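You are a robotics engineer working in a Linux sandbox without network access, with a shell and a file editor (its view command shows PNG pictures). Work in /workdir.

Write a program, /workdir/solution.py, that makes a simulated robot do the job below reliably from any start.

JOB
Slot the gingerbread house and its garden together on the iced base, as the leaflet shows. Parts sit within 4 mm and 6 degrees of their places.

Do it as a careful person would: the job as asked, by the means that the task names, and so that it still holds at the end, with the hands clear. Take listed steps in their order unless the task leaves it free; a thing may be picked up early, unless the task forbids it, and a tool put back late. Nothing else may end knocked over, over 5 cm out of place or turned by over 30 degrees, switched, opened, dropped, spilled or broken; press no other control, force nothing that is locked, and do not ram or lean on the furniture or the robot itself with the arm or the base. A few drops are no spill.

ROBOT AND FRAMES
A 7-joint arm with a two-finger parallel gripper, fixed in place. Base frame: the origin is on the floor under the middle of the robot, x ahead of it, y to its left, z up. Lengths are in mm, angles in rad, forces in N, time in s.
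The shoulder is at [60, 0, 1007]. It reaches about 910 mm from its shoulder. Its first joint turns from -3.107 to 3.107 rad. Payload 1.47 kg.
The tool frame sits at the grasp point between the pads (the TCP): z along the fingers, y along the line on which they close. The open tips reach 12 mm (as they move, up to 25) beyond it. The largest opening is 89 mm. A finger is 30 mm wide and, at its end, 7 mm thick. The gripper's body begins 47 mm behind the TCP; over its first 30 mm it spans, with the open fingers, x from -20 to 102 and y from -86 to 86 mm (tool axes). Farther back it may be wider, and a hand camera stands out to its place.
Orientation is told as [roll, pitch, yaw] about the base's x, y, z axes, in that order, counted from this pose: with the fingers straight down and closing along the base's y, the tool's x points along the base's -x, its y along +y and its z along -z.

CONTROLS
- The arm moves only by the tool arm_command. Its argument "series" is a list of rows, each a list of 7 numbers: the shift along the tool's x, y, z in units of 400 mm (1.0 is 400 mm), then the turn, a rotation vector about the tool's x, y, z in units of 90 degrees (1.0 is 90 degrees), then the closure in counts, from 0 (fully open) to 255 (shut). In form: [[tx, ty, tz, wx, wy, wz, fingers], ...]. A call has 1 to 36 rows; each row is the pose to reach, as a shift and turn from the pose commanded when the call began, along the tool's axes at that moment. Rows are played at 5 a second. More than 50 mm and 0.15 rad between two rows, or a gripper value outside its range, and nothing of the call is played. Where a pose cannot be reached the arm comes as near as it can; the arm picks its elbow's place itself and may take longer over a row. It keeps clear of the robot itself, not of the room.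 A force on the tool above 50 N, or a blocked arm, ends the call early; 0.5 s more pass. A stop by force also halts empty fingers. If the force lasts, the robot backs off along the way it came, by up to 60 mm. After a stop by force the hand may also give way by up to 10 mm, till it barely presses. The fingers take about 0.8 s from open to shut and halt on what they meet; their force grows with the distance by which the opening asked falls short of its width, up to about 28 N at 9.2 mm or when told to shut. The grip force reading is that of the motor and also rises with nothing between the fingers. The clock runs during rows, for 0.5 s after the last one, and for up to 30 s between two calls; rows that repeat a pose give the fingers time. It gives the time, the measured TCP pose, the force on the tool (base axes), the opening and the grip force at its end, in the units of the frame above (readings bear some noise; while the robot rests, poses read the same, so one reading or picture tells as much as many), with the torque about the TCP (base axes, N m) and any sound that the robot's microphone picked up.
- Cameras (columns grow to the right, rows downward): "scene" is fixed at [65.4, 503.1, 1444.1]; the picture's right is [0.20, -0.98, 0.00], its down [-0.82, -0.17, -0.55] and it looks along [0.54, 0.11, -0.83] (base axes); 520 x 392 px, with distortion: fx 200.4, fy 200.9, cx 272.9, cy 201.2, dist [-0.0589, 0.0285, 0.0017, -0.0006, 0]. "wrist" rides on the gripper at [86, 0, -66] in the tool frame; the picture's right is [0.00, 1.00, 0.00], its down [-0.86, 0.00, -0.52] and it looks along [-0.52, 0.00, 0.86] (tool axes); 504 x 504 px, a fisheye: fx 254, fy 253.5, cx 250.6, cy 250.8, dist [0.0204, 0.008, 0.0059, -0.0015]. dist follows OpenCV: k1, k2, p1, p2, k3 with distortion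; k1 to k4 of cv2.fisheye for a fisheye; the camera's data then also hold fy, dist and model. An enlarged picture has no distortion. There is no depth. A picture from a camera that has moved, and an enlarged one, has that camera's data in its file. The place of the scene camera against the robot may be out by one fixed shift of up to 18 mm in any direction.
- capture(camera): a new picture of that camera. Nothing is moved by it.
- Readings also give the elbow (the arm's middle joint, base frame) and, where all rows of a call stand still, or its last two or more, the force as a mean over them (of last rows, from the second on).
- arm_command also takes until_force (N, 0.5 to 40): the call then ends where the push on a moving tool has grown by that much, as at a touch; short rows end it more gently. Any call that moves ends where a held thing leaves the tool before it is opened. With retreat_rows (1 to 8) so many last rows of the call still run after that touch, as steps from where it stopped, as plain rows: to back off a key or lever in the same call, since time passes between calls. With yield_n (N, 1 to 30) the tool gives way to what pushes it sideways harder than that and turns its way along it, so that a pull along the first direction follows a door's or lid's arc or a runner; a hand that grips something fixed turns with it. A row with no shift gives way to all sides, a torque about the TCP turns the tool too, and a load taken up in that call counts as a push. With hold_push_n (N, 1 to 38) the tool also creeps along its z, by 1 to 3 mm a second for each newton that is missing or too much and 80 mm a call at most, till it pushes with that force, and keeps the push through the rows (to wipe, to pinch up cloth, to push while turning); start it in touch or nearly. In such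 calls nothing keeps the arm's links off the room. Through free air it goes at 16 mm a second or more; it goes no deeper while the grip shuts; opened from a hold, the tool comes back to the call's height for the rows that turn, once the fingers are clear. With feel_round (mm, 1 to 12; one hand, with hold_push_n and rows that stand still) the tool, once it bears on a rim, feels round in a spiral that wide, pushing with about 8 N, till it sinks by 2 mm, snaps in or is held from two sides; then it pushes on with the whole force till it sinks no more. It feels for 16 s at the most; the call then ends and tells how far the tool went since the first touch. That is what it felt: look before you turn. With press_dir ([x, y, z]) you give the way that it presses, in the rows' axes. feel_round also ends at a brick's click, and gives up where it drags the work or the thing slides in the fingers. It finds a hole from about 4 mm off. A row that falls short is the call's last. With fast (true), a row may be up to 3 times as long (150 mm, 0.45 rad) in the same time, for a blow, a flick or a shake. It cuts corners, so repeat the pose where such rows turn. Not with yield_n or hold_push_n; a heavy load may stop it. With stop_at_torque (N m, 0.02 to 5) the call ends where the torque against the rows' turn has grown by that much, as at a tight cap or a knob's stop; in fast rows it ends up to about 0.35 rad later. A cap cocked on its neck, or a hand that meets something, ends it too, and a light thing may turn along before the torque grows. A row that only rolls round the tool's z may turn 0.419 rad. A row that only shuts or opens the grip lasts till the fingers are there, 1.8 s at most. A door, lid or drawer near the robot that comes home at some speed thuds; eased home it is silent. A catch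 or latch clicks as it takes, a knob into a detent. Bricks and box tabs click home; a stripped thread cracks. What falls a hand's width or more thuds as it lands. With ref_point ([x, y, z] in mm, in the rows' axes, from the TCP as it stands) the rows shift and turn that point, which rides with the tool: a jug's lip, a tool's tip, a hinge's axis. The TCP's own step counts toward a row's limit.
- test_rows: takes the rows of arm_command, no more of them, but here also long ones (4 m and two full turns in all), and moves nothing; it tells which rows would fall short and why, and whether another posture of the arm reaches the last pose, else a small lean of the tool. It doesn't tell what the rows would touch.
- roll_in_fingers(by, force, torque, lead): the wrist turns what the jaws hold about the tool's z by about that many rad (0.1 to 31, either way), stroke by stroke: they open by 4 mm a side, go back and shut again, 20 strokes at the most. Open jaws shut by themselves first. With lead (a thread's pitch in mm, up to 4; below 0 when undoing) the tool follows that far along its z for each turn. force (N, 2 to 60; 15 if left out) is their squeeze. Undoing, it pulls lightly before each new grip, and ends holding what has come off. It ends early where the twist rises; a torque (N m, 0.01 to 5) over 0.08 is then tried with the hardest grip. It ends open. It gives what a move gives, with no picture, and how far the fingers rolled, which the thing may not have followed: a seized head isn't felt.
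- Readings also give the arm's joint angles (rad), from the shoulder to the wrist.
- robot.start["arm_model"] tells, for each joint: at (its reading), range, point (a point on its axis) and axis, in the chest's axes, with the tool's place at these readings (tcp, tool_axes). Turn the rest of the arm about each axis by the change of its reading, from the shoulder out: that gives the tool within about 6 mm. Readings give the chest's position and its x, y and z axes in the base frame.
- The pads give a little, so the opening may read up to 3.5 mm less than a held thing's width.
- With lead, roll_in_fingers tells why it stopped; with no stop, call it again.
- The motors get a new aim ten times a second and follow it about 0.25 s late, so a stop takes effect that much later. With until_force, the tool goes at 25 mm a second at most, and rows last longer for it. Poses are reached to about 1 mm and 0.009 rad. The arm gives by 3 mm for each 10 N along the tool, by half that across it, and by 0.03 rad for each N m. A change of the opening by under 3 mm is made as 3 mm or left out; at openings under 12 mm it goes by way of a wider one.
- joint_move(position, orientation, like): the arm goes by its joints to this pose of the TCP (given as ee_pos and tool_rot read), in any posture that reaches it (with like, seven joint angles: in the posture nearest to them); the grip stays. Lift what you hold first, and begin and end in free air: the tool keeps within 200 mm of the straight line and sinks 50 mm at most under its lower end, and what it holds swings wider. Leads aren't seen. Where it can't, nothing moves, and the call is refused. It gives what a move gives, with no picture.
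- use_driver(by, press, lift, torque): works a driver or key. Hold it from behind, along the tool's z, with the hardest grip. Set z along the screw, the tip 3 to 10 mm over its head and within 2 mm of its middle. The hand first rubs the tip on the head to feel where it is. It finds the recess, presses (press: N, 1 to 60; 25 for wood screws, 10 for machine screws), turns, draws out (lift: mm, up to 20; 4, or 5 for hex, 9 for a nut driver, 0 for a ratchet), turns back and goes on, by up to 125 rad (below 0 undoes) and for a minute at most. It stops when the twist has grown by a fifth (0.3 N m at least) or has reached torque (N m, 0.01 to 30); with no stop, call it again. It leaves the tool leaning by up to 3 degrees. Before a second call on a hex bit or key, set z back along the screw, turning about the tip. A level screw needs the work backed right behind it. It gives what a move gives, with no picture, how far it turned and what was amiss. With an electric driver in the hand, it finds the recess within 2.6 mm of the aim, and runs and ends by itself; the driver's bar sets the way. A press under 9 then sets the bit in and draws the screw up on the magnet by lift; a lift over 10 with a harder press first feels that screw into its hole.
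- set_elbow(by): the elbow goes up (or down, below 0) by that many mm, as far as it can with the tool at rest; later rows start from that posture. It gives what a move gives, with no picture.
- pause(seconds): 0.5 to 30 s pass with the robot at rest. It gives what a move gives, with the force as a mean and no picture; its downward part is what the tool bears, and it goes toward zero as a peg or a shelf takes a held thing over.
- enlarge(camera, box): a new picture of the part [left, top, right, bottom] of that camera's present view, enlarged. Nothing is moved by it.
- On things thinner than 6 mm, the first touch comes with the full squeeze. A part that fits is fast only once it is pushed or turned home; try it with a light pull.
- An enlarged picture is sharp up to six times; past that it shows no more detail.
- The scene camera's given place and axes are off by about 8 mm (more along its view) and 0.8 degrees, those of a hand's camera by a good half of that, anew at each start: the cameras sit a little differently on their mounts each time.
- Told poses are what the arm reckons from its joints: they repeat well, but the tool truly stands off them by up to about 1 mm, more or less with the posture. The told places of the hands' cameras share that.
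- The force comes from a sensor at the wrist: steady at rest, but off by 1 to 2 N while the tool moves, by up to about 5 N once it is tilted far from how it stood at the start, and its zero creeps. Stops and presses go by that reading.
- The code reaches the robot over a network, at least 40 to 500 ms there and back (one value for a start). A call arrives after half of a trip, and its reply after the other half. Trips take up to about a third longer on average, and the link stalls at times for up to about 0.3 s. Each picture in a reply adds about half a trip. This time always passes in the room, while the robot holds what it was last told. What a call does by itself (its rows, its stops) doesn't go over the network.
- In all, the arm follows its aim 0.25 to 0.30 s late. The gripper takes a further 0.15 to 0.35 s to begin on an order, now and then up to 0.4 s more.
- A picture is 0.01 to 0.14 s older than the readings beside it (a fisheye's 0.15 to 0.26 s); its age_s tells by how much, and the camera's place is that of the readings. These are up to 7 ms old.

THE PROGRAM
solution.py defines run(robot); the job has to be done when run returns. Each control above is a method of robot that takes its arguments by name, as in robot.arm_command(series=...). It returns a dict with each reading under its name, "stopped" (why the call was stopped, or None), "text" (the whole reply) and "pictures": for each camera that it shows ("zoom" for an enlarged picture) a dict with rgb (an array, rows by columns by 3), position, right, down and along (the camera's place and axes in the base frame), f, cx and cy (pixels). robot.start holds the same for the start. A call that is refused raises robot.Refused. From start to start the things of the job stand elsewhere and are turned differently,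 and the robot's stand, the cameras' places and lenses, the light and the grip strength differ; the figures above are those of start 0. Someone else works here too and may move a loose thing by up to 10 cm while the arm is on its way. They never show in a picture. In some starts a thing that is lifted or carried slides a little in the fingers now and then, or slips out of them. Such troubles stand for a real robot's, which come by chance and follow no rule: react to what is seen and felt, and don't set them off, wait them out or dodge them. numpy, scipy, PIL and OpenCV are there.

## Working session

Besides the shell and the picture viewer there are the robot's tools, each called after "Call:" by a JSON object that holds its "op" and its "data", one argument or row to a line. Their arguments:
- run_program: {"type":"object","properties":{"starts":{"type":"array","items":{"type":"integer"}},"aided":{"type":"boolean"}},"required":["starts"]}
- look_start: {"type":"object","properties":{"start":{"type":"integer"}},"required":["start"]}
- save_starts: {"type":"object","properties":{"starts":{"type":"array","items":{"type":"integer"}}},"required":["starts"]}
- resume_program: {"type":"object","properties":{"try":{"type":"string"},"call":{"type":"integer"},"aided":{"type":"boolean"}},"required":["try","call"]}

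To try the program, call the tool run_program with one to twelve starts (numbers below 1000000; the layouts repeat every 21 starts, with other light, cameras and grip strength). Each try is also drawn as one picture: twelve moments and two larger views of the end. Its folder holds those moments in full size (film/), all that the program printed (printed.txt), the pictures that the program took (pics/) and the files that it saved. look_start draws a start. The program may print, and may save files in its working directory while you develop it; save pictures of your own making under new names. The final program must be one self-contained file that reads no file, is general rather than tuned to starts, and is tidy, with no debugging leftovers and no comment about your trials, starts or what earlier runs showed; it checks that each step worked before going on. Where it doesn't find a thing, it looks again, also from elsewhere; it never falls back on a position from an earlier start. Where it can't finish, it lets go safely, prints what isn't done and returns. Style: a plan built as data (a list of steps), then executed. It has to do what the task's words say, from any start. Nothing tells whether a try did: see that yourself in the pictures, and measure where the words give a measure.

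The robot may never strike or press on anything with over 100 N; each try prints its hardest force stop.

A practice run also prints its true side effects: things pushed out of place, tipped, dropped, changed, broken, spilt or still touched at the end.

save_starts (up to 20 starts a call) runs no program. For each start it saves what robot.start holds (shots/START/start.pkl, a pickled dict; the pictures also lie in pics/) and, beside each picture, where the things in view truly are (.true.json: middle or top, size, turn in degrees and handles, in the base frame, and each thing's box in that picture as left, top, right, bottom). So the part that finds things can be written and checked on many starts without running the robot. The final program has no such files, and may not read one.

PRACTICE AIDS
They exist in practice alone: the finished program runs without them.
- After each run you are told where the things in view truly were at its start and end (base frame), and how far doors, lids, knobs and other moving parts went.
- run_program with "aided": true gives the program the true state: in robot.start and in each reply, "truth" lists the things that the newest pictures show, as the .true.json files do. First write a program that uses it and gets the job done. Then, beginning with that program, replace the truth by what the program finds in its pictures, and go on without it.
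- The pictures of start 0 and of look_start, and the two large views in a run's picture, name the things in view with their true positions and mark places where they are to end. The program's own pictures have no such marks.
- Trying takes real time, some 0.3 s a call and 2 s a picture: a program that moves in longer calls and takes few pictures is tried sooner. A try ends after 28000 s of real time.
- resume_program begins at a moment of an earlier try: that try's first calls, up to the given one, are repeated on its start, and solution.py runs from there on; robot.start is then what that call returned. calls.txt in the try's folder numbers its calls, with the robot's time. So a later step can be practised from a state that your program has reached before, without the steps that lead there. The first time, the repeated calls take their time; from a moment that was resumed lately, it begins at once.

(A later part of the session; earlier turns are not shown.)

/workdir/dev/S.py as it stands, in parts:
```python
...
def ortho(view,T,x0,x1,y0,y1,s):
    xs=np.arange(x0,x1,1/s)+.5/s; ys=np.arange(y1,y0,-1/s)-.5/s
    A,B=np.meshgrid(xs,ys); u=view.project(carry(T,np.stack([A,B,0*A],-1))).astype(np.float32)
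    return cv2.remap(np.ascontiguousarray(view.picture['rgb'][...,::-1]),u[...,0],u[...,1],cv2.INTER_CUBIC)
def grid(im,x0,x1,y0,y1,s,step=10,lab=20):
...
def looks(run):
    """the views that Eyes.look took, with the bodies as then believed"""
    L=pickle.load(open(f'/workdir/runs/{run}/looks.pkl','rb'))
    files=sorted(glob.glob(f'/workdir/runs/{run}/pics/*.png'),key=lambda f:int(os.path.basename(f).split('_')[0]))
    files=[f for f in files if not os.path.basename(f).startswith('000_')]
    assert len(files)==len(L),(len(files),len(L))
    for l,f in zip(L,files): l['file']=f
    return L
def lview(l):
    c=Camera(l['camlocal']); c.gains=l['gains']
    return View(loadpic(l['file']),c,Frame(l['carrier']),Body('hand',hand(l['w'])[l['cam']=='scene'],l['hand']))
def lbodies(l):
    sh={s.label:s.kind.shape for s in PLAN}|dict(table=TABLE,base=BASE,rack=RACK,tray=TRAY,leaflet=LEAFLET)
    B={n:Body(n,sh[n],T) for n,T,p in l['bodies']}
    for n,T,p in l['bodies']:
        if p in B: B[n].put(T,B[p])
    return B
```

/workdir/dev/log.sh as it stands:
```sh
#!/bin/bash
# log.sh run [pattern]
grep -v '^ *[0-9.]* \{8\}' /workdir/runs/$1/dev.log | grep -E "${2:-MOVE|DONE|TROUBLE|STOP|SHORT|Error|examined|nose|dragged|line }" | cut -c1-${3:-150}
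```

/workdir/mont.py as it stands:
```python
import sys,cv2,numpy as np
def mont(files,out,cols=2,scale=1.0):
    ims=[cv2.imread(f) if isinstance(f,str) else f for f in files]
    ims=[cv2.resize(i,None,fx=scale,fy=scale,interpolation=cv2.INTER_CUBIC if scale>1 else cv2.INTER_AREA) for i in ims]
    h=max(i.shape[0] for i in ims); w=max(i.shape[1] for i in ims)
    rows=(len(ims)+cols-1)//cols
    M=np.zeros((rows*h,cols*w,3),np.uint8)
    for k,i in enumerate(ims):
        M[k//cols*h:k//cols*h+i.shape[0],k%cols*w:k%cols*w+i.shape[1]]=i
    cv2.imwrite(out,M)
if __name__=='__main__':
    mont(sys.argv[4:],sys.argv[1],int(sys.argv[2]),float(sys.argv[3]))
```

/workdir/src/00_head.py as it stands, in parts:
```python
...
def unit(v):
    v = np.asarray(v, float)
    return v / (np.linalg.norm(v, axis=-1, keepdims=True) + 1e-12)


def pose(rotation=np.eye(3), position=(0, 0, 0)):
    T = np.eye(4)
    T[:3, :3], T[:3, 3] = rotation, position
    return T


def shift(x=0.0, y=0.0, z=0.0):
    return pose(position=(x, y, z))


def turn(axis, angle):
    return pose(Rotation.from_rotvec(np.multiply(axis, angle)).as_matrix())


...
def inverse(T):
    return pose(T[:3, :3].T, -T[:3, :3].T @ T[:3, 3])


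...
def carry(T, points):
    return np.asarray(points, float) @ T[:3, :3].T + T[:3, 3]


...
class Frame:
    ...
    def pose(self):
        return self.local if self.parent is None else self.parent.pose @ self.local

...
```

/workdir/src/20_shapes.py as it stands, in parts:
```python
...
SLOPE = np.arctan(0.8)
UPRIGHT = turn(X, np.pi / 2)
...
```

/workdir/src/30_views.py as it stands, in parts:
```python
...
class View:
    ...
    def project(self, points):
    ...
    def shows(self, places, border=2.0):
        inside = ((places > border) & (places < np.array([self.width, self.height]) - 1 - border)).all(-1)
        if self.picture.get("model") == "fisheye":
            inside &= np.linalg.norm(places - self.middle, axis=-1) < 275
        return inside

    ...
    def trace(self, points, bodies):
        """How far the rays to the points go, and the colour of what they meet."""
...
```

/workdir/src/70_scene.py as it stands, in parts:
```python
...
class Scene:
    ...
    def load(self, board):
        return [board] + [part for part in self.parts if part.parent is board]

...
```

View /workdir/runs/016_start4/film.png

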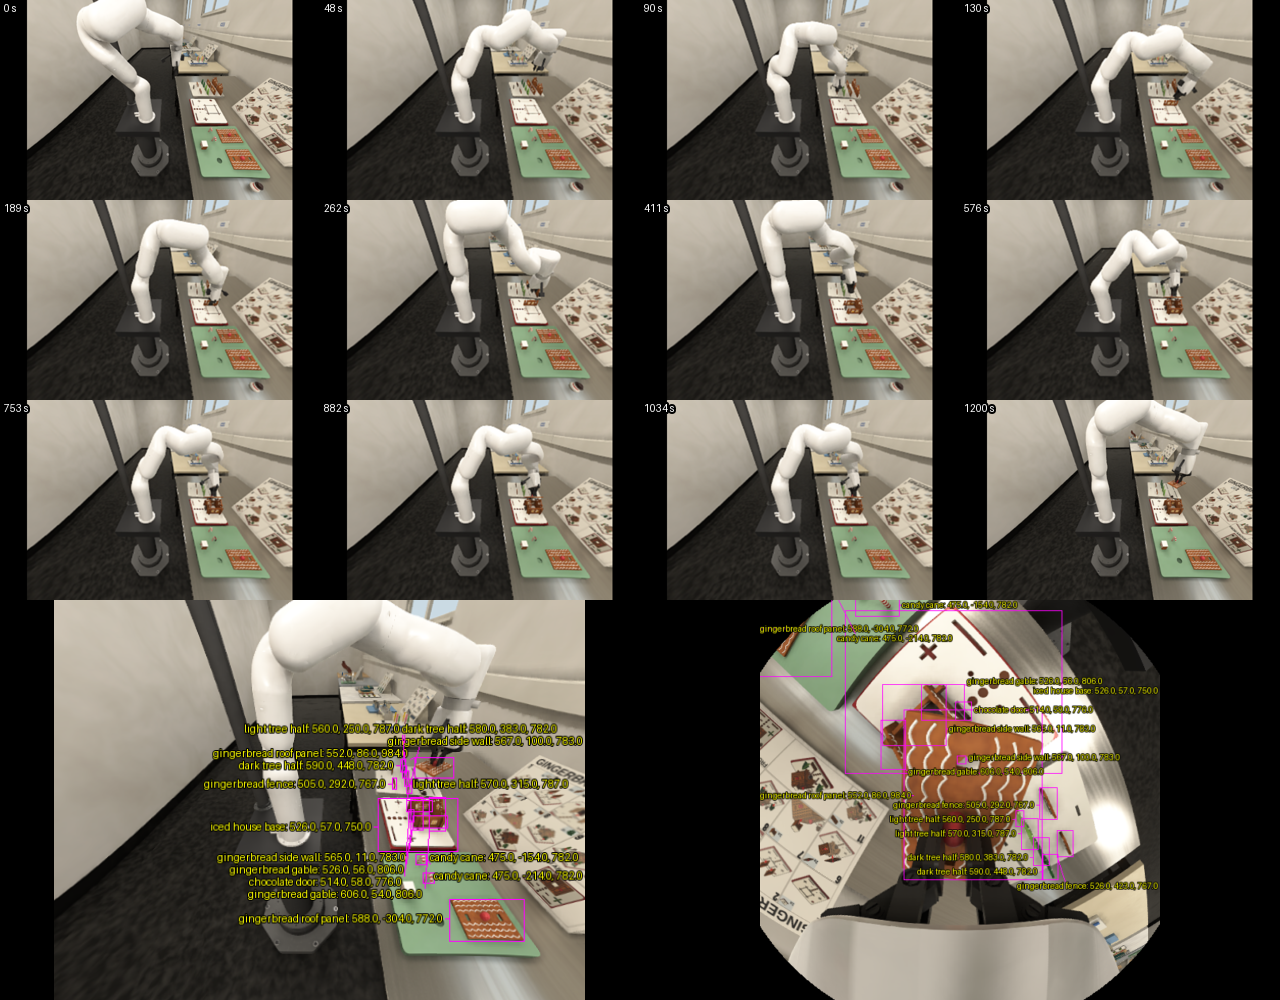

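```bash
cd /workdir; cat runs/016_start4/printed.txt | head -40 | cut -c1-400; dev/log.sh 016_start4 "MOVE|DONE|TROUBLE|STOP|SHORT|Error|examined|held|measured|grip|closed|guarded" 170 | sed -n '171,260p' | grep -v "STOP" | tail -50
```

```text
EXC Trouble("the left roof panel can't be put in its place")
 656.4   held [-0.62  0.2  12.5  -0.05 -0.01 -0.  ] IH [-1.5  0.7  2.1  0.5 -1.1 -0.8] w 14.3 TRUE [-0.9  0.2 -1.1] yaw -0.4 tilt 39
 660.0   guarded False [ 0.55  0.77  5.14 -0.02  0.35 -0.12] [-0.6, 1.8, 0.6]
 660.0   held [ 0.9   0.63  5.37 -0.25  0.77 -0.07] IH [-1.4  0.8  1.5  0.2 -1.3 -0.9] w 14.8 TRUE [-1.   0.8 -0.3] yaw -0.3 tilt 40
 662.9   held [-1.12 -0.5  12.87  0.3  -0.3   0.24] IH [-1.4  0.7  2.1  0.8 -1.1 -0.9] w 14.3 TRUE [-1.   1.1 -0.9] yaw 0.3 tilt 39
 669.8   guarded False [ 0.63 -0.37  5.16 -0.1   0.03 -0.06] [-0.9, 1.6, 0.7]
 669.8   held [ 0.74 -0.39  5.65 -0.28  0.56 -0.09] IH [-1.4  0.7  1.9  0.3 -1.3 -0.9] w 14.3 TRUE [-0.9  0.7 -0.9] yaw -0.3 tilt 40
 672.7   held [-0.61 -0.29 12.88  0.27 -0.38  0.28] IH [-1.4  0.7  2.   0.8 -1.1 -0.9] w 14.3 TRUE [-1.3  0.7 -0.6] yaw 0.2 tilt 39
 681.1   guarded False [ 0.74  0.08  5.37  0.05 -0.16  0.03] [-0.6, 1.5, 0.8]
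 681.1   held [ 0.98  0.09  5.66 -0.23  0.38 -0.17] IH [-1.4  0.8  1.5  0.3 -1.3 -1.2] w 14.3 TRUE [-1.1  0.4 -0.5] yaw -0.2 tilt 39
 684.0   held [ 0.38 -0.51 12.72 -0.11 -0.03 -0.13] IH [-1.4  0.7  2.1  0.7 -1.2 -1.1] w 14.3 TRUE [-1.2  1.  -0.9] yaw -0.2 tilt 39
 687.5   guarded False [-1.02 -0.82  7.06 -0.13 -0.06 -0.26] [-0.5, 0.8, 0.2]
 687.5   held [-0.97 -0.23  7.69  0.53 -0.06 -0.25] IH [-1.4  0.7  2.5  0.8 -0.5 -1.2] w 14.3 TRUE [-0.9  1.  -1.4] yaw -0.1 tilt 39
 690.2   held [ 0.26  0.67 12.36  0.22 -0.17  0.19] IH [-1.4  0.6  2.3  0.8 -0.5 -1.2] w 14.3 TRUE [-0.3  1.  -1.2] yaw 0.4 tilt 39
 698.5   guarded False [ 0.51  0.05  5.26 -0.03  0.06  0.2 ] [-0.6, 1.3, 0.6]
 698.5   held [ 0.79 -0.08  5.36 -0.26  0.58 -0.34] IH [-1.4  0.7  1.8  0.3 -0.6 -1.8] w 14.8 TRUE [-1.   0.6 -0.5] yaw 0.0 tilt 40
 701.4   held [ 0.14  0.26 12.4   0.02 -0.28 -0.14] IH [-1.3  0.7  2.3  0.7 -0.4 -1.5] w 14.3 TRUE [-1.5  0.2 -1. ] yaw -0.2 tilt 39
 709.8   guarded False [ 1.05 -0.96  5.31 -0.16  0.03  0.03] [-0.5, 0.8, 1.0]
 709.8   held [ 1.23 -0.25  5.73 -0.09  0.49 -1.41] IH [-1.8  0.7  2.   0.3 -0.4 -3.1] w 14.0 TRUE [-1.4 -0.2 -0.8] yaw 1.4 tilt 40
 712.7   held [ 0.78  0.63 12.99  0.39 -0.13  0.81] IH [-1.3  0.7  2.3  0.5 -0.2 -1.9] w 14.0 TRUE [-1.3  1.  -1.2] yaw 0.6 tilt 39
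 721.1   guarded False [-1.94  0.3   7.03  0.2  -0.17  0.15] [-0.4, 1.1, 1.1]
 721.1   held [-1.9   0.33  7.79  0.35 -0.16  0.12] IH [-1.3  0.7  2.5  0.5 -0.  -2. ] w 14.0 TRUE [-0.8  0.1 -1.5] yaw 0.4 tilt 39
 723.7   held [-0.02  0.15 12.52 -0.13  0.21 -0.16] IH [-1.3  0.7  2.6  0.6 -0.1 -2. ] w 14.0 TRUE [-0.8  0.4 -0.5] yaw -0.2 tilt 40
 728.0 TROUBLE the left roof panel won't go in
 734.5   held [-0.27  1.31 25.93  0.15 -0.04 -0.06] IH [-1.3  0.7  2.6  0.8 -0.1 -2. ] w 14.0 TRUE [-0.5  0.3 -1.3] yaw -0.3 tilt 39
 737.6   guarded True [-0.41 -0.69 14.32  0.26 -0.07 -0.19] [-0.3, 0.3, -0.1]
 737.6   held [-0.15 -0.39 14.79  0.97 -0.01 -0.12] IH [-1.2  0.7  2.5  0.8  0.7 -2. ] w 14.0 TRUE [-1.   0.3 -0.5] yaw -0.3 tilt 39
 742.3   guarded False [ 0.55 -0.35  5.82  0.15 -0.05  0.1 ] [-0.4, 1.9, 0.4]
 742.3   held [ 1.09  0.23  5.73 -0.24  0.24 -2.72] IH [-2.   0.8  2.1  0.5  0.3 -4.9] w 14.0 TRUE [-1.1  0.3 -1.1] yaw 3.1 tilt 39
 745.2   held [-0.76 -0.07 12.59 -0.26 -0.04  0.9 ] IH [-1.7  0.8  2.4  0.7  0.5 -4. ] w 14.0 TRUE [-0.9  0.3 -1.2] yaw 2.4 tilt 39
 749.9   guarded False [-0.5  -0.54  6.52  0.07 -0.15  0.14] [-0.6, 0.8, 0.9]
 749.9   held [-0.05  0.45  7.06  0.77 -0.03 -0.43] IH [-1.9  0.8  2.4  0.7  1.2 -4.6] w 14.0 TRUE [-1.3  0.3 -0.8] yaw 3.1 tilt 39
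 752.6   held [ 0.7   0.01 12.62 -0.   -0.1   0.48] IH [-1.4  0.7  2.1  0.7  1.1 -3.8] w 14.0 TRUE [-1.4  0.5 -0.8] yaw 2.0 tilt 39
 760.7   guarded False [ 0.17 -0.06  6.26 -0.18  0.2  -0.2 ] [-0.6, 1.3, 0.8]
 760.7   held [ 0.72  0.85  6.69  0.8   0.28 -3.36] IH [-1.9  0.8  1.9  0.7  2.1 -7.1] w 14.0 TRUE [-1.6 -0.3 -1.1] yaw 5.9 tilt 40
 763.4   held [ 0.48  0.08 12.16 -0.06 -0.32  0.45] IH [-1.8  0.8  1.9  0.7  2.  -6.8] w 14.0 TRUE [-1.8 -0.6 -0.6] yaw 5.0 tilt 39
 771.2   guarded False [-0.03 -0.41  7.4   0.3   0.03 -0.05] [-0.5, 1.3, 0.2]
 771.2   held [ 0.87  0.53  7.77 -0.48 -0.07 -4.45] IH [ -3.    1.2   2.    0.7   1.3 -11.2] w 14.0 TRUE [-2.1 -1.4 -1.1] yaw 10.3 tilt 40
 773.9   held [ 0.94  0.49 12.11 -0.08 -0.06 -0.56] IH [ -3.7   1.4   2.    0.8   1.6 -11.9] w 14.0 TRUE [-2.2 -1.8 -0.8] yaw 11.3 tilt 40
 781.9   guarded False [ 0.71 -0.25  7.35  0.17 -0.11  0.29] [-0.7, 0.9, 1.0]
 781.9   held [ 0.77 -0.16  8.03 -0.01  0.05  1.12] IH [ -4.1   1.6   2.1   0.7   1.4 -11.1] w 14.0 TRUE [-2.8 -2.3 -0.8] yaw 10.2 tilt 40
 784.8   held [ 0.68  0.34 12.24  0.1  -0.23 -0.82] IH [ -4.    1.8   2.1   0.9   1.4 -11.8] w 14.0 TRUE [-2.1 -2.8 -0.9] yaw 11.6 tilt 40
 792.9   guarded False [-0.35  0.06  7.29  0.25  0.08 -0.19] [-0.2, 1.0, 0.6]
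 792.9   held [-0.14 -0.29  7.85 -0.28  0.23 -0.11] IH [ -3.8   1.8   2.2   0.7   1.  -11.8] w 14.0 TRUE [-2.6 -2.5 -1.4] yaw 10.7 tilt 40
 795.8   held [ 0.16  0.13 12.34 -0.27  0.08 -0.56] IH [ -4.    2.1   2.    0.9   1.1 -12.3] w 14.0 TRUE [-2.9 -2.7 -0.9] yaw 11.3 tilt 40
 802.4   guarded False [ 0.22 -0.04  7.12 -0.12  0.04  0.07] [-0.7, 1.2, 0.9]
 802.4   held [ 0.33 -0.45  7.86 -0.3   0.19  1.54] IH [ -3.8   2.3   2.2   0.7   0.9 -10.9] w 14.0 TRUE [-3.2 -2.3 -1.4] yaw 9.6 tilt 40
 805.3   held [-0.1  -0.   12.07  0.12 -0.4   0.25] IH [ -3.9   2.3   2.1   0.8   1.1 -11.1] w 14.0 TRUE [-3.5 -2.5 -1.2] yaw 10.3 tilt 39
 810.5   guarded False [ 1.9   0.34  7.35  0.16 -0.02 -0.16] [-0.5, 1.1, 0.6]
 810.5   held [ 2.28 -0.28  8.05 -0.03  0.06  0.03] IH [ -3.5   2.4   2.2   0.8   1.  -11. ] w 14.0 TRUE [-3.  -2.1 -1. ] yaw 9.6 tilt 40
 813.4   held [ 0.61 -0.48 12.35 -0.14 -0.05 -0.46] IH [ -3.2   2.5   2.1   0.9   1.  -11.4] w 14.0 TRUE [-3.3 -2.  -0.7] yaw 10.2 tilt 40
```

```bash
cd /workdir; python3 - <<'E'
import json,glob
f=sorted(glob.glob('shots/4/pics/*true.json')) or sorted(glob.glob('shots/*/pics/*true.json'))
print(f[:2])
d=json.load(open(f[0]))
for x in (d if isinstance(d,list) else d.get('things',d)):
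    print(str(x)[:260])
E
grep -n "fit0[5-9]" runs/016_start4/dev.log | sed -n '1,200p' | awk '$2>538 && $2<580' | cut -c1-220; tail -5 runs/016_start4/calls.txt | cut -c1-300
```

```text
['shots/4/pics/000_scene.true.json', 'shots/4/pics/000_wrist.true.json']
{'name': 'iced house base', 'centre': [526.0, 57.0, 750.0], 'size': [280.0, 230.0, 21.0], 'yaw': -92.0, 'tilt': 0, 'foot_top_z': [740.0, 761.0], 'box': [317, 194, 395, 246]}
{'name': 'gingerbread side wall', 'centre': [665.0, 431.0, 780.0], 'size': [112.0, 6.0, 62.0], 'yaw': -92.0, 'tilt': 0, 'foot_top_z': [749.0, 811.0], 'box': [351, 154, 361, 173]}
{'name': 'gingerbread gable', 'centre': [725.0, 430.0, 803.0], 'size': [120.0, 6.0, 108.0], 'yaw': -92.0, 'tilt': 0, 'foot_top_z': [749.0, 857.0], 'box': [361, 151, 373, 173]}
{'name': 'dark tree half', 'centre': [606.0, 467.0, 782.0], 'size': [54.0, 6.0, 66.0], 'yaw': -92.0, 'tilt': 0, 'foot_top_z': [749.0, 815.0], 'box': [341, 155, 345, 167]}
{'name': 'light tree half', 'centre': [603.0, 333.0, 787.0], 'size': [54.0, 6.0, 76.0], 'yaw': -92.0, 'tilt': 0, 'foot_top_z': [749.0, 825.0], 'box': [347, 166, 353, 179]}
{'name': 'gingerbread fence', 'centre': [545.0, 434.0, 767.0], 'size': [70.0, 6.0, 36.0], 'yaw': -92.0, 'tilt': 0, 'foot_top_z': [749.0, 785.0], 'box': [331, 161, 336, 170]}
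{'name': 'gingerbread roof panel', 'centre': [588.0, -176.0, 772.0], 'size': [90.0, 124.0, 24.0], 'yaw': -90.0, 'tilt': 0, 'foot_top_z': [760.0, 784.0], 'box': [370, 252, 424, 281]}
{'name': 'candy cane', 'centre': [475.0, -154.0, 782.0], 'size': [28.0, 8.0, 66.0], 'yaw': -90.0, 'tilt': 2, 'foot_top_z': [748.0, 816.0], 'box': [354, 249, 364, 259]}
{'name': 'gingerbread side wall', 'centre': [662.0, 299.0, 780.0], 'size': [112.0, 6.0, 62.0], 'yaw': -92.0, 'tilt': 0, 'foot_top_z': [749.0, 811.0], 'box': [359, 166, 370, 187]}
{'name': 'gingerbread gable', 'centre': [722.0, 298.0, 803.0], 'size': [120.0, 6.0, 108.0], 'yaw': -92.0, 'tilt': 0, 'foot_top_z': [749.0, 857.0], 'box': [369, 163, 384, 188]}
{'name': 'dark tree half', 'centre': [605.0, 401.0, 782.0], 'size': [54.0, 6.0, 66.0], 'yaw': -92.0, 'tilt': 0, 'foot_top_z': [749.0, 815.0], 'box': [344, 160, 349, 173]}
{'name': 'light tree half', 'centre': [601.0, 267.0, 787.0], 'size': [54.0, 6.0, 76.0], 'yaw': -92.0, 'tilt': 0, 'foot_top_z': [749.0, 825.0], 'box': [351, 173, 357, 187]}
{'name': 'gingerbread fence', 'centre': [542.0, 303.0, 767.0], 'size': [70.0, 6.0, 36.0], 'yaw': -92.0, 'tilt': 0, 'foot_top_z': [749.0, 785.0], 'box': [337, 172, 342, 184]}
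{'name': 'gingerbread roof panel', 'centre': [588.0, -304.0, 772.0], 'size': [90.0, 124.0, 24.0], 'yaw': -90.0, 'tilt': 0, 'foot_top_z': [760.0, 784.0], 'box': [387, 293, 460, 334]}
{'name': 'candy cane', 'centre': [475.0, -214.0, 782.0], 'size': [28.0, 8.0, 66.0], 'yaw': -90.0, 'tilt': 2, 'foot_top_z': [748.0, 816.0], 'box': [361, 267, 372, 277]}
{'name': 'chocolate door', 'centre': [489.0, 370.0, 773.0], 'size': [30.0, 6.0, 49.0], 'yaw': -92.0, 'tilt': 0, 'foot_top_z': [749.0, 798.0]}
461: 540.1   fit073 0.9s base 1170/0.95 left_roof_panel 324/0.60 left_side_wall 89/0.96 door 9/0.10 back_gable 108/0.80 front_gable 75/0.75
467: 543.4   fit074 0.4s base 213/0.82 left_roof_panel 64/0.28 left_side_wall 11/0.75 door 0/0.02 back_gable 0/0.00 front_gable 6/0.49
477: 550.9   fit075 0.9s base 1084/0.96 left_roof_panel 324/0.60 left_side_wall 82/0.96 door 11/0.12 back_gable 101/0.76 front_gable 67/0.74
482: 553.5   fit076 0.8s base 1104/0.94 left_roof_panel 341/0.63 left_side_wall 69/0.97 door 11/0.16 back_gable 104/0.76 front_gable 78/0.69
489: 556.9   fit077 0.8s base 1039/0.93 left_roof_panel 310/0.62 left_side_wall 69/0.99 door 11/0.16 back_gable 79/0.70 front_gable 69/0.86
494: 559.7   fit078 0.8s base 1096/0.94 left_roof_panel 350/0.65 left_side_wall 68/0.99 door 11/0.16 back_gable 83/0.62 front_gable 82/0.74
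501: 562.8   fit079 0.8s base 1074/0.94 left_roof_panel 303/0.61 left_side_wall 67/0.98 door 10/0.15 back_gable 78/0.69 front_gable 71/0.83
506: 565.4   fit080 0.9s base 1101/0.95 left_roof_panel 338/0.64 left_side_wall 69/0.99 door 11/0.12 back_gable 81/0.61 front_gable 84/0.74
514: 570.5   fit081 0.9s base 1060/0.95 left_roof_panel 300/0.62 left_side_wall 69/0.99 door 11/0.13 back_gable 79/0.70 front_gable 70/0.87
519: 573.4   fit082 0.9s base 1113/0.95 left_roof_panel 350/0.65 left_side_wall 72/0.98 door 11/0.12 back_gable 88/0.66 front_gable 85/0.76
527: 578.4   fit083 0.8s base 1060/0.95 left_roof_panel 298/0.61 left_side_wall 69/0.99 door 10/0.13 back_gable 83/0.73 front_gable 79/0.96
805 1186.4 s enlarge
806 1192.9 s arm_command
807 1197.9 s arm_command
808 1199.7 s arm_command
809 1199.7 s enlarge
```

```bash
cd /workdir; python3 - <<'E'
exec(open('dev/S.py').read())
L=looks('016_start4')
sel=[l for l in L if 538<l['t']<558]
for l in sel: print(l['t'],l['cam'],l['fit'],l['file'])
import cv2
ims=[cv2.resize(cv2.imread(l['file']),(640,640)) for l in sel if l['fit'] in (73,77)]
cv2.imwrite('v/a.png',np.vstack([np.hstack(ims[:2]),np.hstack(ims[2:4])]))
E
```

```text
540.1 wrist 73 /workdir/runs/016_start4/pics/351_zoom.png
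540.1 scene 73 /workdir/runs/016_start4/pics/352_zoom.png
543.4 wrist 74 /workdir/runs/016_start4/pics/354_zoom.png
550.9 wrist 75 /workdir/runs/016_start4/pics/360_zoom.png
550.9 scene 75 /workdir/runs/016_start4/pics/361_zoom.png
553.5 wrist 76 /workdir/runs/016_start4/pics/363_zoom.png
553.5 scene 76 /workdir/runs/016_start4/pics/364_zoom.png
556.9 wrist 77 /workdir/runs/016_start4/pics/366_zoom.png
556.9 scene 77 /workdir/runs/016_start4/pics/367_zoom.png
```

View /workdir/v/a.png

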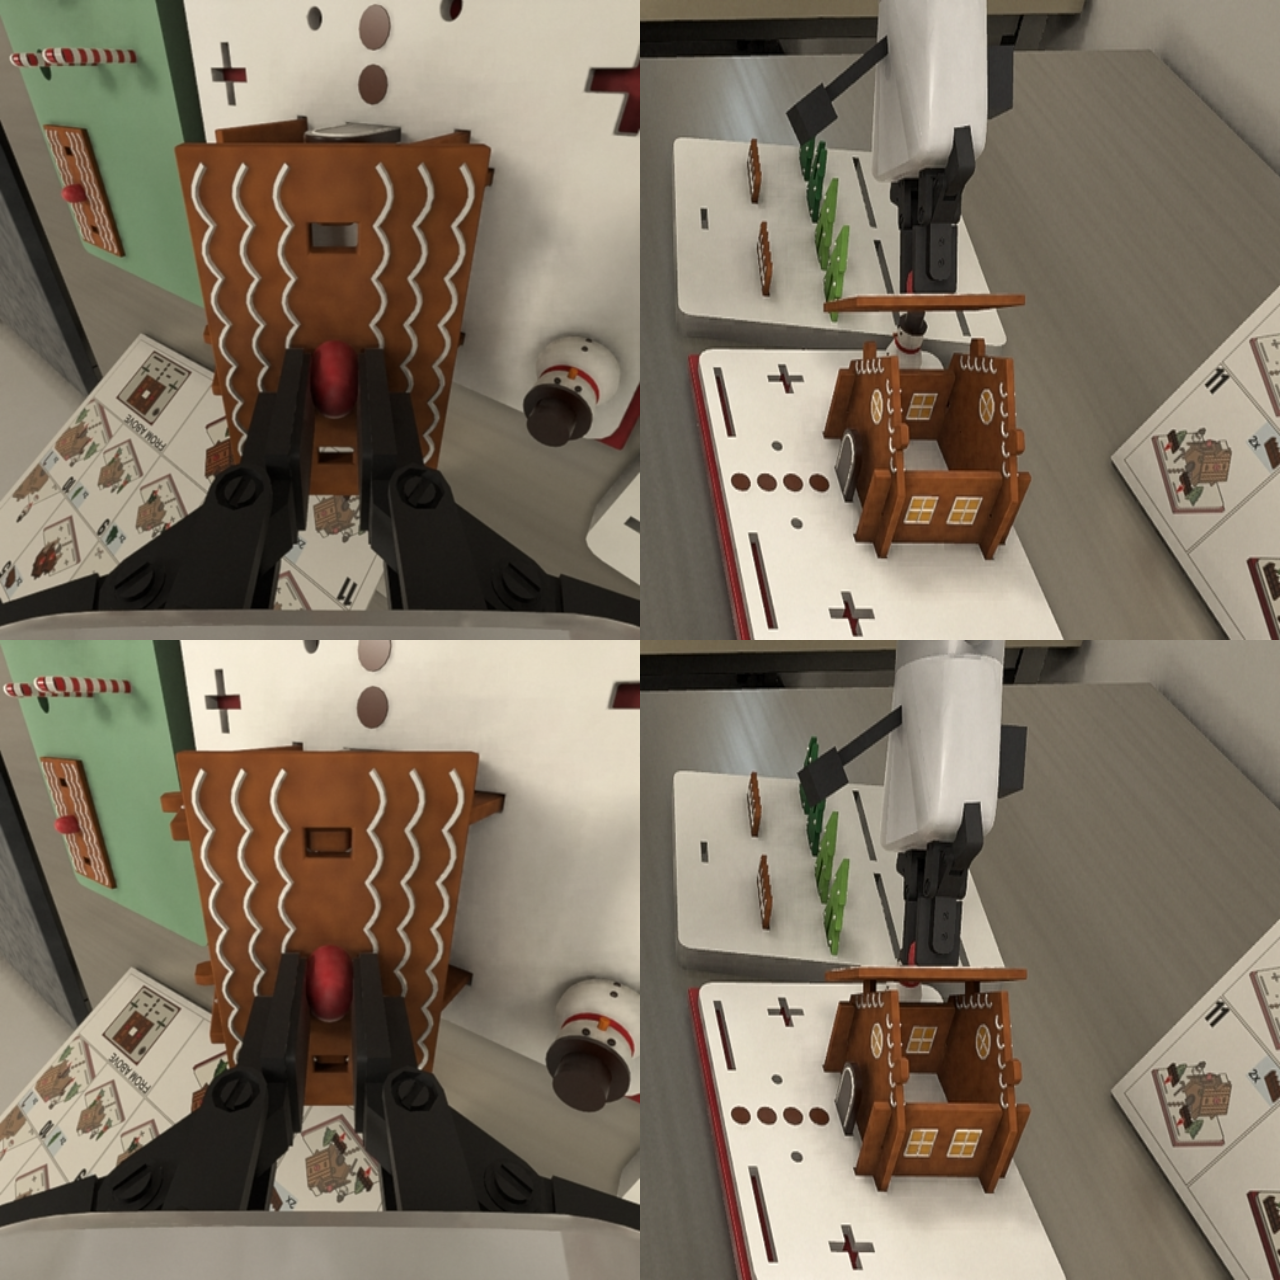

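```bash
cd /workdir; python3 - <<'E'
import cv2,numpy as np
def crop(f,x0,y0,x1,y1,s):
    im=cv2.imread(f); k=im.shape[0]/640
    return cv2.resize(im[int(y0*k):int(y1*k),int(x0*k):int(x1*k)],(int((x1-x0)*s),int((y1-y0)*s)),interpolation=cv2.INTER_CUBIC)
a=crop('runs/016_start4/pics/366_zoom.png',280,160,380,240,4)
b=crop('runs/016_start4/pics/366_zoom.png',280,380,380,460,4)
c=crop('runs/016_start4/pics/367_zoom.png',180,300,400,380,4)
print(cv2.imread('runs/016_start4/pics/366_zoom.png').shape)
top=np.hstack([a,b]); top=np.pad(top,((0,0),(0,c.shape[1]-top.shape[1]),(0,0)))
cv2.imwrite('v/a.png',np.vstack([top,c]))
E
dev/log.sh 016_start5 "MOVE|DONE|TROUBLE|Error|examined|held|grip|closed|guarded" 170 | sed -n '/MOVE left roof/,$p' | head -40
```

```text
(504, 504, 3)
 664.0 MOVE left roof panel
 664.0   grip (array([ 0., -5., 33.]), array([0., 1., 0.]), 'lean 0 38 cost 7.7') 1.9s
 678.7   guarded True None [0.4, 0.4, 0.7]
 680.1   closed 16.4 joints [ 0.07  0.3  -0.32  2.24  0.16  0.62 -0.4 ]
 690.8   held [-0.06 -6.48 12.65 -0.35 -1.37 -0.38] IH [  6.2  -0.  -13.5   0.8  -0.   -0.1] w 16.0 TRUE [ 0.3  5.8 14.1] yaw -0.6 tilt 38
 696.0   guarded True [-0.09 -0.61 14.1  -0.06 -0.18 -0.01] [0.0, 0.5, 0.4]
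 696.0   held [-0.13  0.98 13.98 -0.14 -0.09  0.07] IH [  4.2   0.  -13.6   0.8  -0.   -0.1] w 16.0 TRUE [-0.1  3.3 14.2] yaw -0.1 tilt 39
 700.4   guarded True [-0.55 -0.34 -1.58 -0.04 -0.13 -0.  ] [0.3, 0.3, 0.2]
 710.9   examined, missing [] [((6.0), (8.9))]
 710.9   examined TRUE [-1.8 -0.5  1.8] yaw 1.8 tilt 43
 710.9   grip (array([-7.,  0., 37.]), array([-0.8,  0. , -0.6]), 'lean 7 1 cost 7.6') 0.2s
 724.6   guarded True None [0.0, 0.5, 0.9]
 726.0   closed 16.8 joints [ 0.22  0.27  0.17  2.03 -0.2   0.84  2.05]
 729.5   held [ 8.39  0.14 24.42  0.76 -3.09  0.34] IH [ 5.3  0.2 -7.   0.7 -3.  -0.4] w 16.0 TRUE [-11.1  -1.    4.4] yaw -0.4 tilt 36
 733.3   guarded True [-0.33 -0.14 14.07  0.02 -0.06  0.32] [0.2, 0.7, 0.4]
 733.3   held [ 0.17  0.5  13.75  0.02 -0.19  0.37] IH [ 5.7  0.2 -7.5  0.7 -3.  -0.4] w 16.0 TRUE [-12.2   0.1   4.7] yaw -0.5 tilt 39
 741.6   guarded False [-0.87 -0.01  4.38 -0.03  0.06 -0.01] [0.0, 0.5, 1.6]
 741.6   held [-0.64 -0.4   4.34 -1.94 -3.53 -0.5 ] IH [ 5.   0.5 -6.8 -1.  -6.6  0.2] w 16.0 TRUE [-11.6  -0.8   6.6] yaw -0.5 tilt 35
 745.0   held [ 0.87 -0.33 11.36 -0.29 -0.49  0.1 ] IH [ 4.9  0.6 -6.8 -1.  -7.   0.2] w 16.0 TRUE [-11.6  -0.5   5.6] yaw -0.2 tilt 38
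 750.6   guarded False [ 0.32 -0.81  5.3  -0.44 -0.04  0.01] [0.0, 1.0, 0.9]
 750.6   held [-0.09 -0.32  5.02 -0.74 -1.14 -0.24] IH [ 4.6  0.6 -6.6 -1.4 -8.   0.1] w 16.0 TRUE [-11.4  -0.6   6.4] yaw -0.8 tilt 37
 753.8   held [-0.34  0.54 11.65  0.38 -0.42 -0.08] IH [ 4.6  0.7 -6.7 -1.4 -8.3  0.1] w 16.0 TRUE [-11.3  -1.    6.3] yaw 0.1 tilt 38
 762.6   guarded False [-0.52  0.4   4.54  0.05  0.05 -0.23] [0.1, 1.2, 1.7]
 762.6   held [-0.72  0.33  4.27 -0.28 -1.28 -0.54] IH [ 4.3  0.7 -6.5 -1.8 -9.5 -0.1] w 16.0 TRUE [-11.5  -1.1   6.7] yaw -0.4 tilt 37
 765.8   held [ 0.53  0.69 11.26 -0.06 -0.74  0.08] IH [  4.2   0.6  -6.5  -1.8 -10.   -0.2] w 16.0 TRUE [-11.9  -0.4   6.7] yaw -0.2 tilt 38
 774.8   guarded False [ 0.06 -0.56  4.34 -0.59 -0.13 -0.09] [0.0, 1.5, 1.3]
 774.8   held [-0.2  -0.63  3.94 -0.72 -1.23 -0.32] IH [  3.9   0.7  -6.4  -2.1 -11.1  -0.4] w 16.0 TRUE [-11.4  -0.1   7.6] yaw -0.6 tilt 37
 785.7   examined, missing ['left roof panel'] [((0.0), (0.0))]
 785.7   examined TRUE [15.9 -0.4  8. ] yaw -20.0 tilt 52
 785.7 TROUBLE the left roof panel isn't where it was put
 796.3   examined, missing ['left roof panel'] [((0.0), (0.0))]
 796.3   examined TRUE [15.7 -0.6  7.9] yaw -19.9 tilt 52
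 980.9 TROUBLE the left roof panel isn't to be seen
1176.8 TROUBLE the left roof panel isn't to be seen
1404.7 TROUBLE the left roof panel isn't to be seen
1621.9 TROUBLE the left roof panel isn't to be seen
1621.9 TROUBLE the left roof panel can't be put in its place
    LOG('MOVE', part.name); r = _move(self, part, *a)
```

View /workdir/v/a.png

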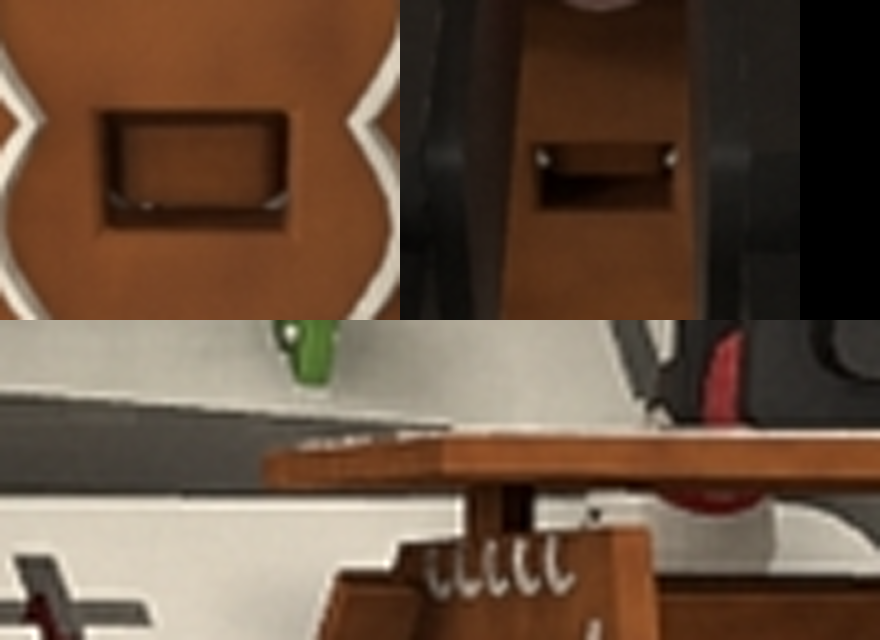

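```bash
cd /workdir; python3 - <<'E'
exec(open('dev/S.py').read())
ims=[]
for run,ts in (('016_start4',(524.3,540.1,556.9,813.4,1199.7)),('016_start5',(690.8,729.5,774.8))):
    L=looks(run)
    for t in ts:
        l=min([l for l in L if l['cam']=='wrist'],key=lambda l:abs(l['t']-t))
        v=lview(l); B=lbodies(l); r=B['left roof panel']
        c=v.project(carry(r.pose,[(0,0,14)]))[0]; s=np.linalg.norm(v.project(carry(r.pose,[(10,0,14)]))[0]-c)/10
        h=int(26*s); im=np.pad(v.picture['rgb'][...,::-1],((200,200),(200,200),(0,0)))
        x,y=(c+200).astype(int); print(run,t,l['w'],s)
        ims.append(cv2.resize(im[y-h:y+h,x-h:x+h],(312,312),interpolation=cv2.INTER_CUBIC))
cv2.imwrite('v/a.png',np.vstack([np.hstack(ims[:4]),np.hstack(ims[4:8])]))
E
grep -i -n "broke\|crack\|sound\|snap\|click" runs/016_start4/calls.txt runs/016_start4/printed.txt | head; head -c 600 runs/016_start4/calls.txt
```

```text
016_start4 524.3 28 2.0405319458775164
016_start4 540.1 14 2.724633368770829
016_start4 556.9 14 2.7240201755491773
016_start4 813.4 14 2.6314011898653464
016_start4 1199.7 14 2.542858453822008
016_start5 690.8 16 2.7590117391560414
016_start5 729.5 16 0.4236427239647256
016_start5 774.8 16 0.8500135731901473
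1 1.9 s arm_command
2 8.1 s arm_command
3 9.8 s arm_command
4 9.9 s capture
5 11.7 s joint_move
6 11.8 s capture
7 14.2 s joint_move
8 14.2 s capture
9 15.9 s joint_move
10 15.9 s capture
11 24.6 s arm_command
12 24.6 s enlarge
13 29.3 s arm_command
14 29.4 s enlarge
15 33.1 s arm_command
16 33.2 s enlarge
17 34.3 s set_elbow
18 39.4 s arm_command
19 44.2 s arm_command
20 44.3 s enlarge
21 48.2 s arm_command
22 48.3 s enlarge
23 52.0 s arm_command
24 53.8 s arm_command
25 53.8 s enlarge
26 54.5 s enlarge
27 54.6 s enlarge
28 54.7 s enlarge
29 60.9 s arm_command
30 60.9 s enlarge
31 65.3 s arm_
```

View /workdir/v/a.png

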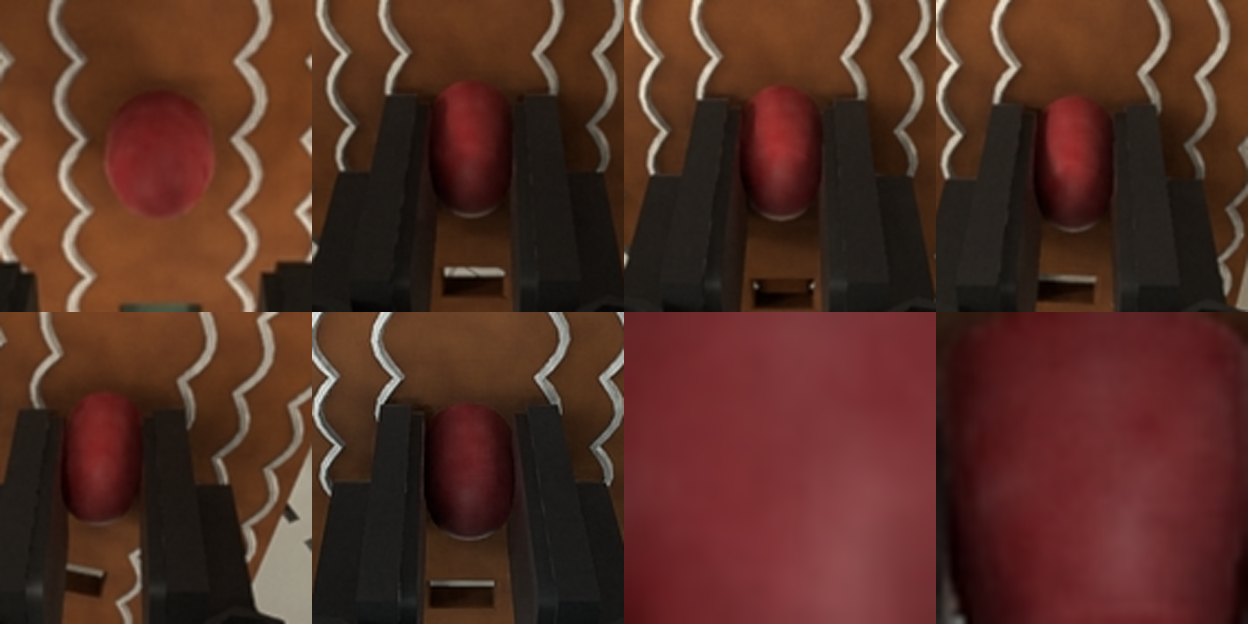

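```bash
cd /workdir; python3 - <<'E'
exec(open('dev/S.py').read())
L=looks('016_start4')
out=[]
for l in L:
    B=lbodies(l)
    if 'front gable' not in B: continue
    for name in ('front gable','back gable'):
        g=B[name]
        if g.parent is not B['base']: continue
        v=lview(l); 
        for sx in (-1,1):
            p=carry(g.pose,[(sx*38,0,84)]); u=v.project(p)
            if not v.shows(u,20)[0]: continue
            ray=unit(p[0]-v.pose[:3,3]); c=abs(ray@g.pose[:3,1]); s=v.focus[0]/np.linalg.norm(p[0]-v.pose[:3,3])
            d,_=v.trace(p,[b for b in B.values() if b is not g]); 
            if d[0]<np.linalg.norm(p[0]-v.pose[:3,3]): continue
            out.append((c*s,l,name,sx))
out.sort(key=lambda o:-o[0])
ims=[]
for sc,l,name,sx in out[:6]:
    v=lview(l); g=lbodies(l)[name]
    side=np.sign(carry(inverse(g.pose),v.pose[:3,3])[1])
    T=g.pose@shift(sx*35.6,3*side,79.52)@turn(Y,SLOPE*sx)@UPRIGHT
    im=grid(ortho(v,T,-16,16,-8,16,13),-16,16,-8,16,13,2,4); ims.append(im); print(sc,l['t'],l['cam'],name,sx)
cv2.imwrite('v/a.png',np.vstack([np.hstack(ims[:3]),np.hstack(ims[3:6])]))
E
```

```text
1.1761551276733966 430.4 wrist back gable -1
1.0370516966885106 760.7 wrist front gable -1
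1.0072979714285575 742.3 wrist front gable -1
1.001602800177501 771.2 wrist front gable -1
0.981947437024211 1053.3 wrist front gable -1
0.9671721529869417 1027.7 wrist front gable -1
```

View /workdir/v/a.png

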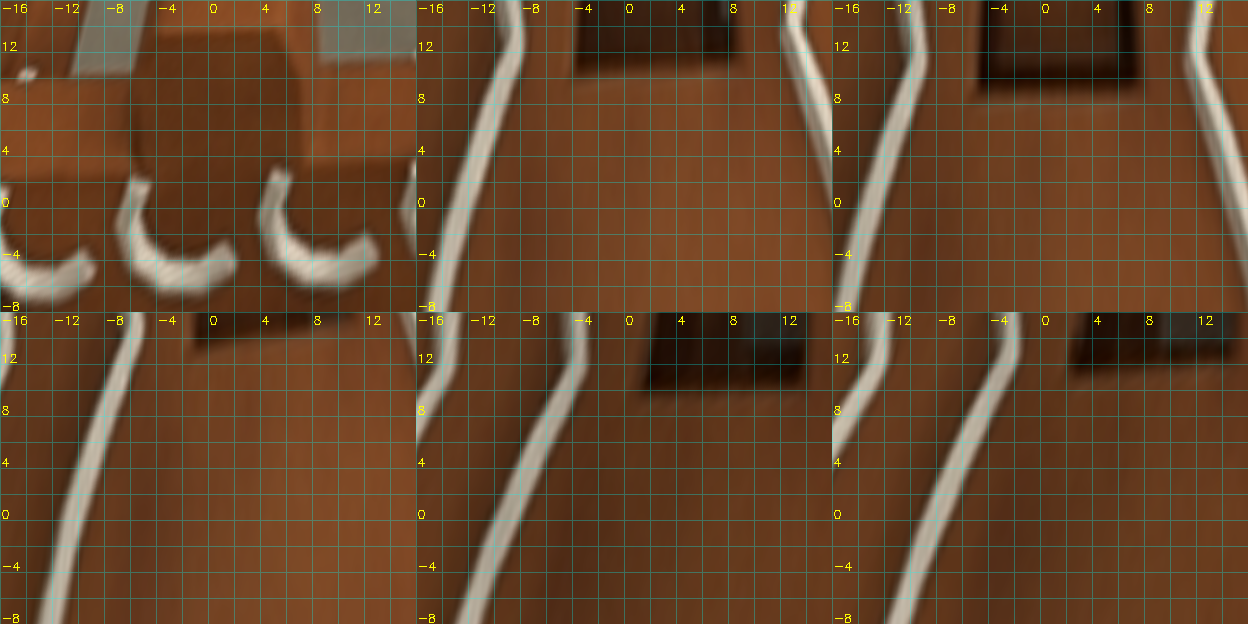

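```bash
cd /workdir; python3 - <<'E'
exec(open('dev/S.py').read())
out=[]
for run in ('016_start4','016_start0','016_start5','016_start2'):
  L=looks(run)
  for k,l in enumerate(L[:-1]):
    if l['cam']!='wrist' or l['t']>520: continue
    B=lbodies(L[k+1])
    if 'front gable' not in B: continue
    v=None
    for name in ('front gable','back gable'):
        g=B[name]
        if g.parent is None: continue
        v=v or lview(l)
        for sx in (-1,1):
            p=carry(g.pose,[(sx*38,0,84)]); u=v.project(p)
            if not v.shows(u,20)[0]: continue
            ray=unit(p[0]-v.pose[:3,3]); c=abs(ray@g.pose[:3,1]); s=v.focus[0]/np.linalg.norm(p[0]-v.pose[:3,3])
            if c*s<0.9: continue
            d,_=v.trace(p,[b for b in B.values() if b is not g]); 
            if d[0]<np.linalg.norm(p[0]-v.pose[:3,3]): continue
            out.append((c*s,l,g,sx,run))
out.sort(key=lambda o:-o[0])
ims=[]
for sc,l,g,sx,run in out[:6]:
    v=lview(l)
    side=np.sign(carry(inverse(g.pose),v.pose[:3,3])[1])
    T=g.pose@shift(sx*35.6,3*side,79.52)@turn(Y,SLOPE*sx)@UPRIGHT
    im=grid(ortho(v,T,-16,16,-8,16,13),-16,16,-8,16,13,2,4); ims.append(im); print(sc,run,l['t'],l['cam'],g.name,g.parent.name,sx)
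cv2.imwrite('v/a.png',np.vstack([np.hstack(ims[:3]),np.hstack(ims[3:6])]))
E
```

```text
Traceback (most recent call last):
  File "<stdin>", line 11, in <module>
KeyError: 'back gable'
```

View /workdir/v/a.png

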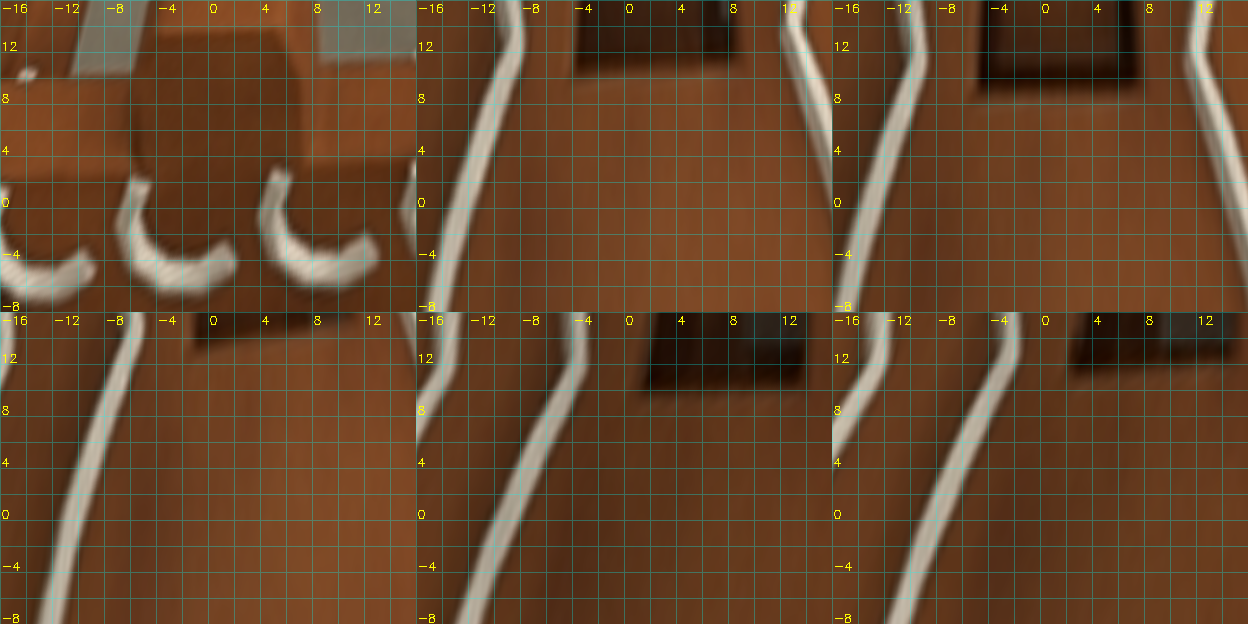

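```bash
cd /workdir; cat > /tmp/tab.py <<'E'
exec(open('dev/S.py').read())
out=[]
for run in ('016_start4','016_start0','016_start5','016_start2'):
  L=looks(run)
  for k,l in enumerate(L[:-1]):
    if l['cam']!='wrist' or l['t']>520: continue
    B=lbodies(L[k+1])
    v=None
    for name in ('front gable','back gable'):
        if name not in B: continue
        g=B[name]
        if g.parent is None: continue
        v=v or lview(l)
        for sx in (-1,1):
            p=carry(g.pose,[(sx*38,0,84)]); u=v.project(p)
            if not v.shows(u,20)[0]: continue
            ray=unit(p[0]-v.pose[:3,3]); c=abs(ray@g.pose[:3,1]); s=v.focus[0]/np.linalg.norm(p[0]-v.pose[:3,3])
            if c*s<0.9: continue
            d,_=v.trace(p,[b for b in B.values() if b is not g]); 
            if d[0]<np.linalg.norm(p[0]-v.pose[:3,3]): continue
            out.append((c*s,l,g,sx,run))
out.sort(key=lambda o:-o[0])
ims=[]
for sc,l,g,sx,run in out[:6]:
    v=lview(l)
    side=np.sign(carry(inverse(g.pose),v.pose[:3,3])[1])
    T=g.pose@shift(sx*35.6,3*side,79.52)@turn(Y,SLOPE*sx)@UPRIGHT
    im=grid(ortho(v,T,-16,16,-8,16,13),-16,16,-8,16,13,2,4); ims.append(im); print(sc,run,l['t'],l['cam'],g.name,g.parent.name,sx)
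cv2.imwrite('v/b.png',np.vstack([np.hstack(ims[:3]),np.hstack(ims[3:6])]))
E
python3 /tmp/tab.py
```

```text
1.4106317755121127 016_start4 103.4 wrist back gable rack 1
1.3713649372554981 016_start2 109.1 wrist back gable rack 1
1.3592820137112294 016_start2 155.1 wrist front gable rack 1
1.3588991733903486 016_start4 269.3 wrist front gable rack 1
1.3274343577871974 016_start4 267.4 wrist back gable rack -1
1.2847727434770377 016_start5 124.5 wrist front gable rack 1
```

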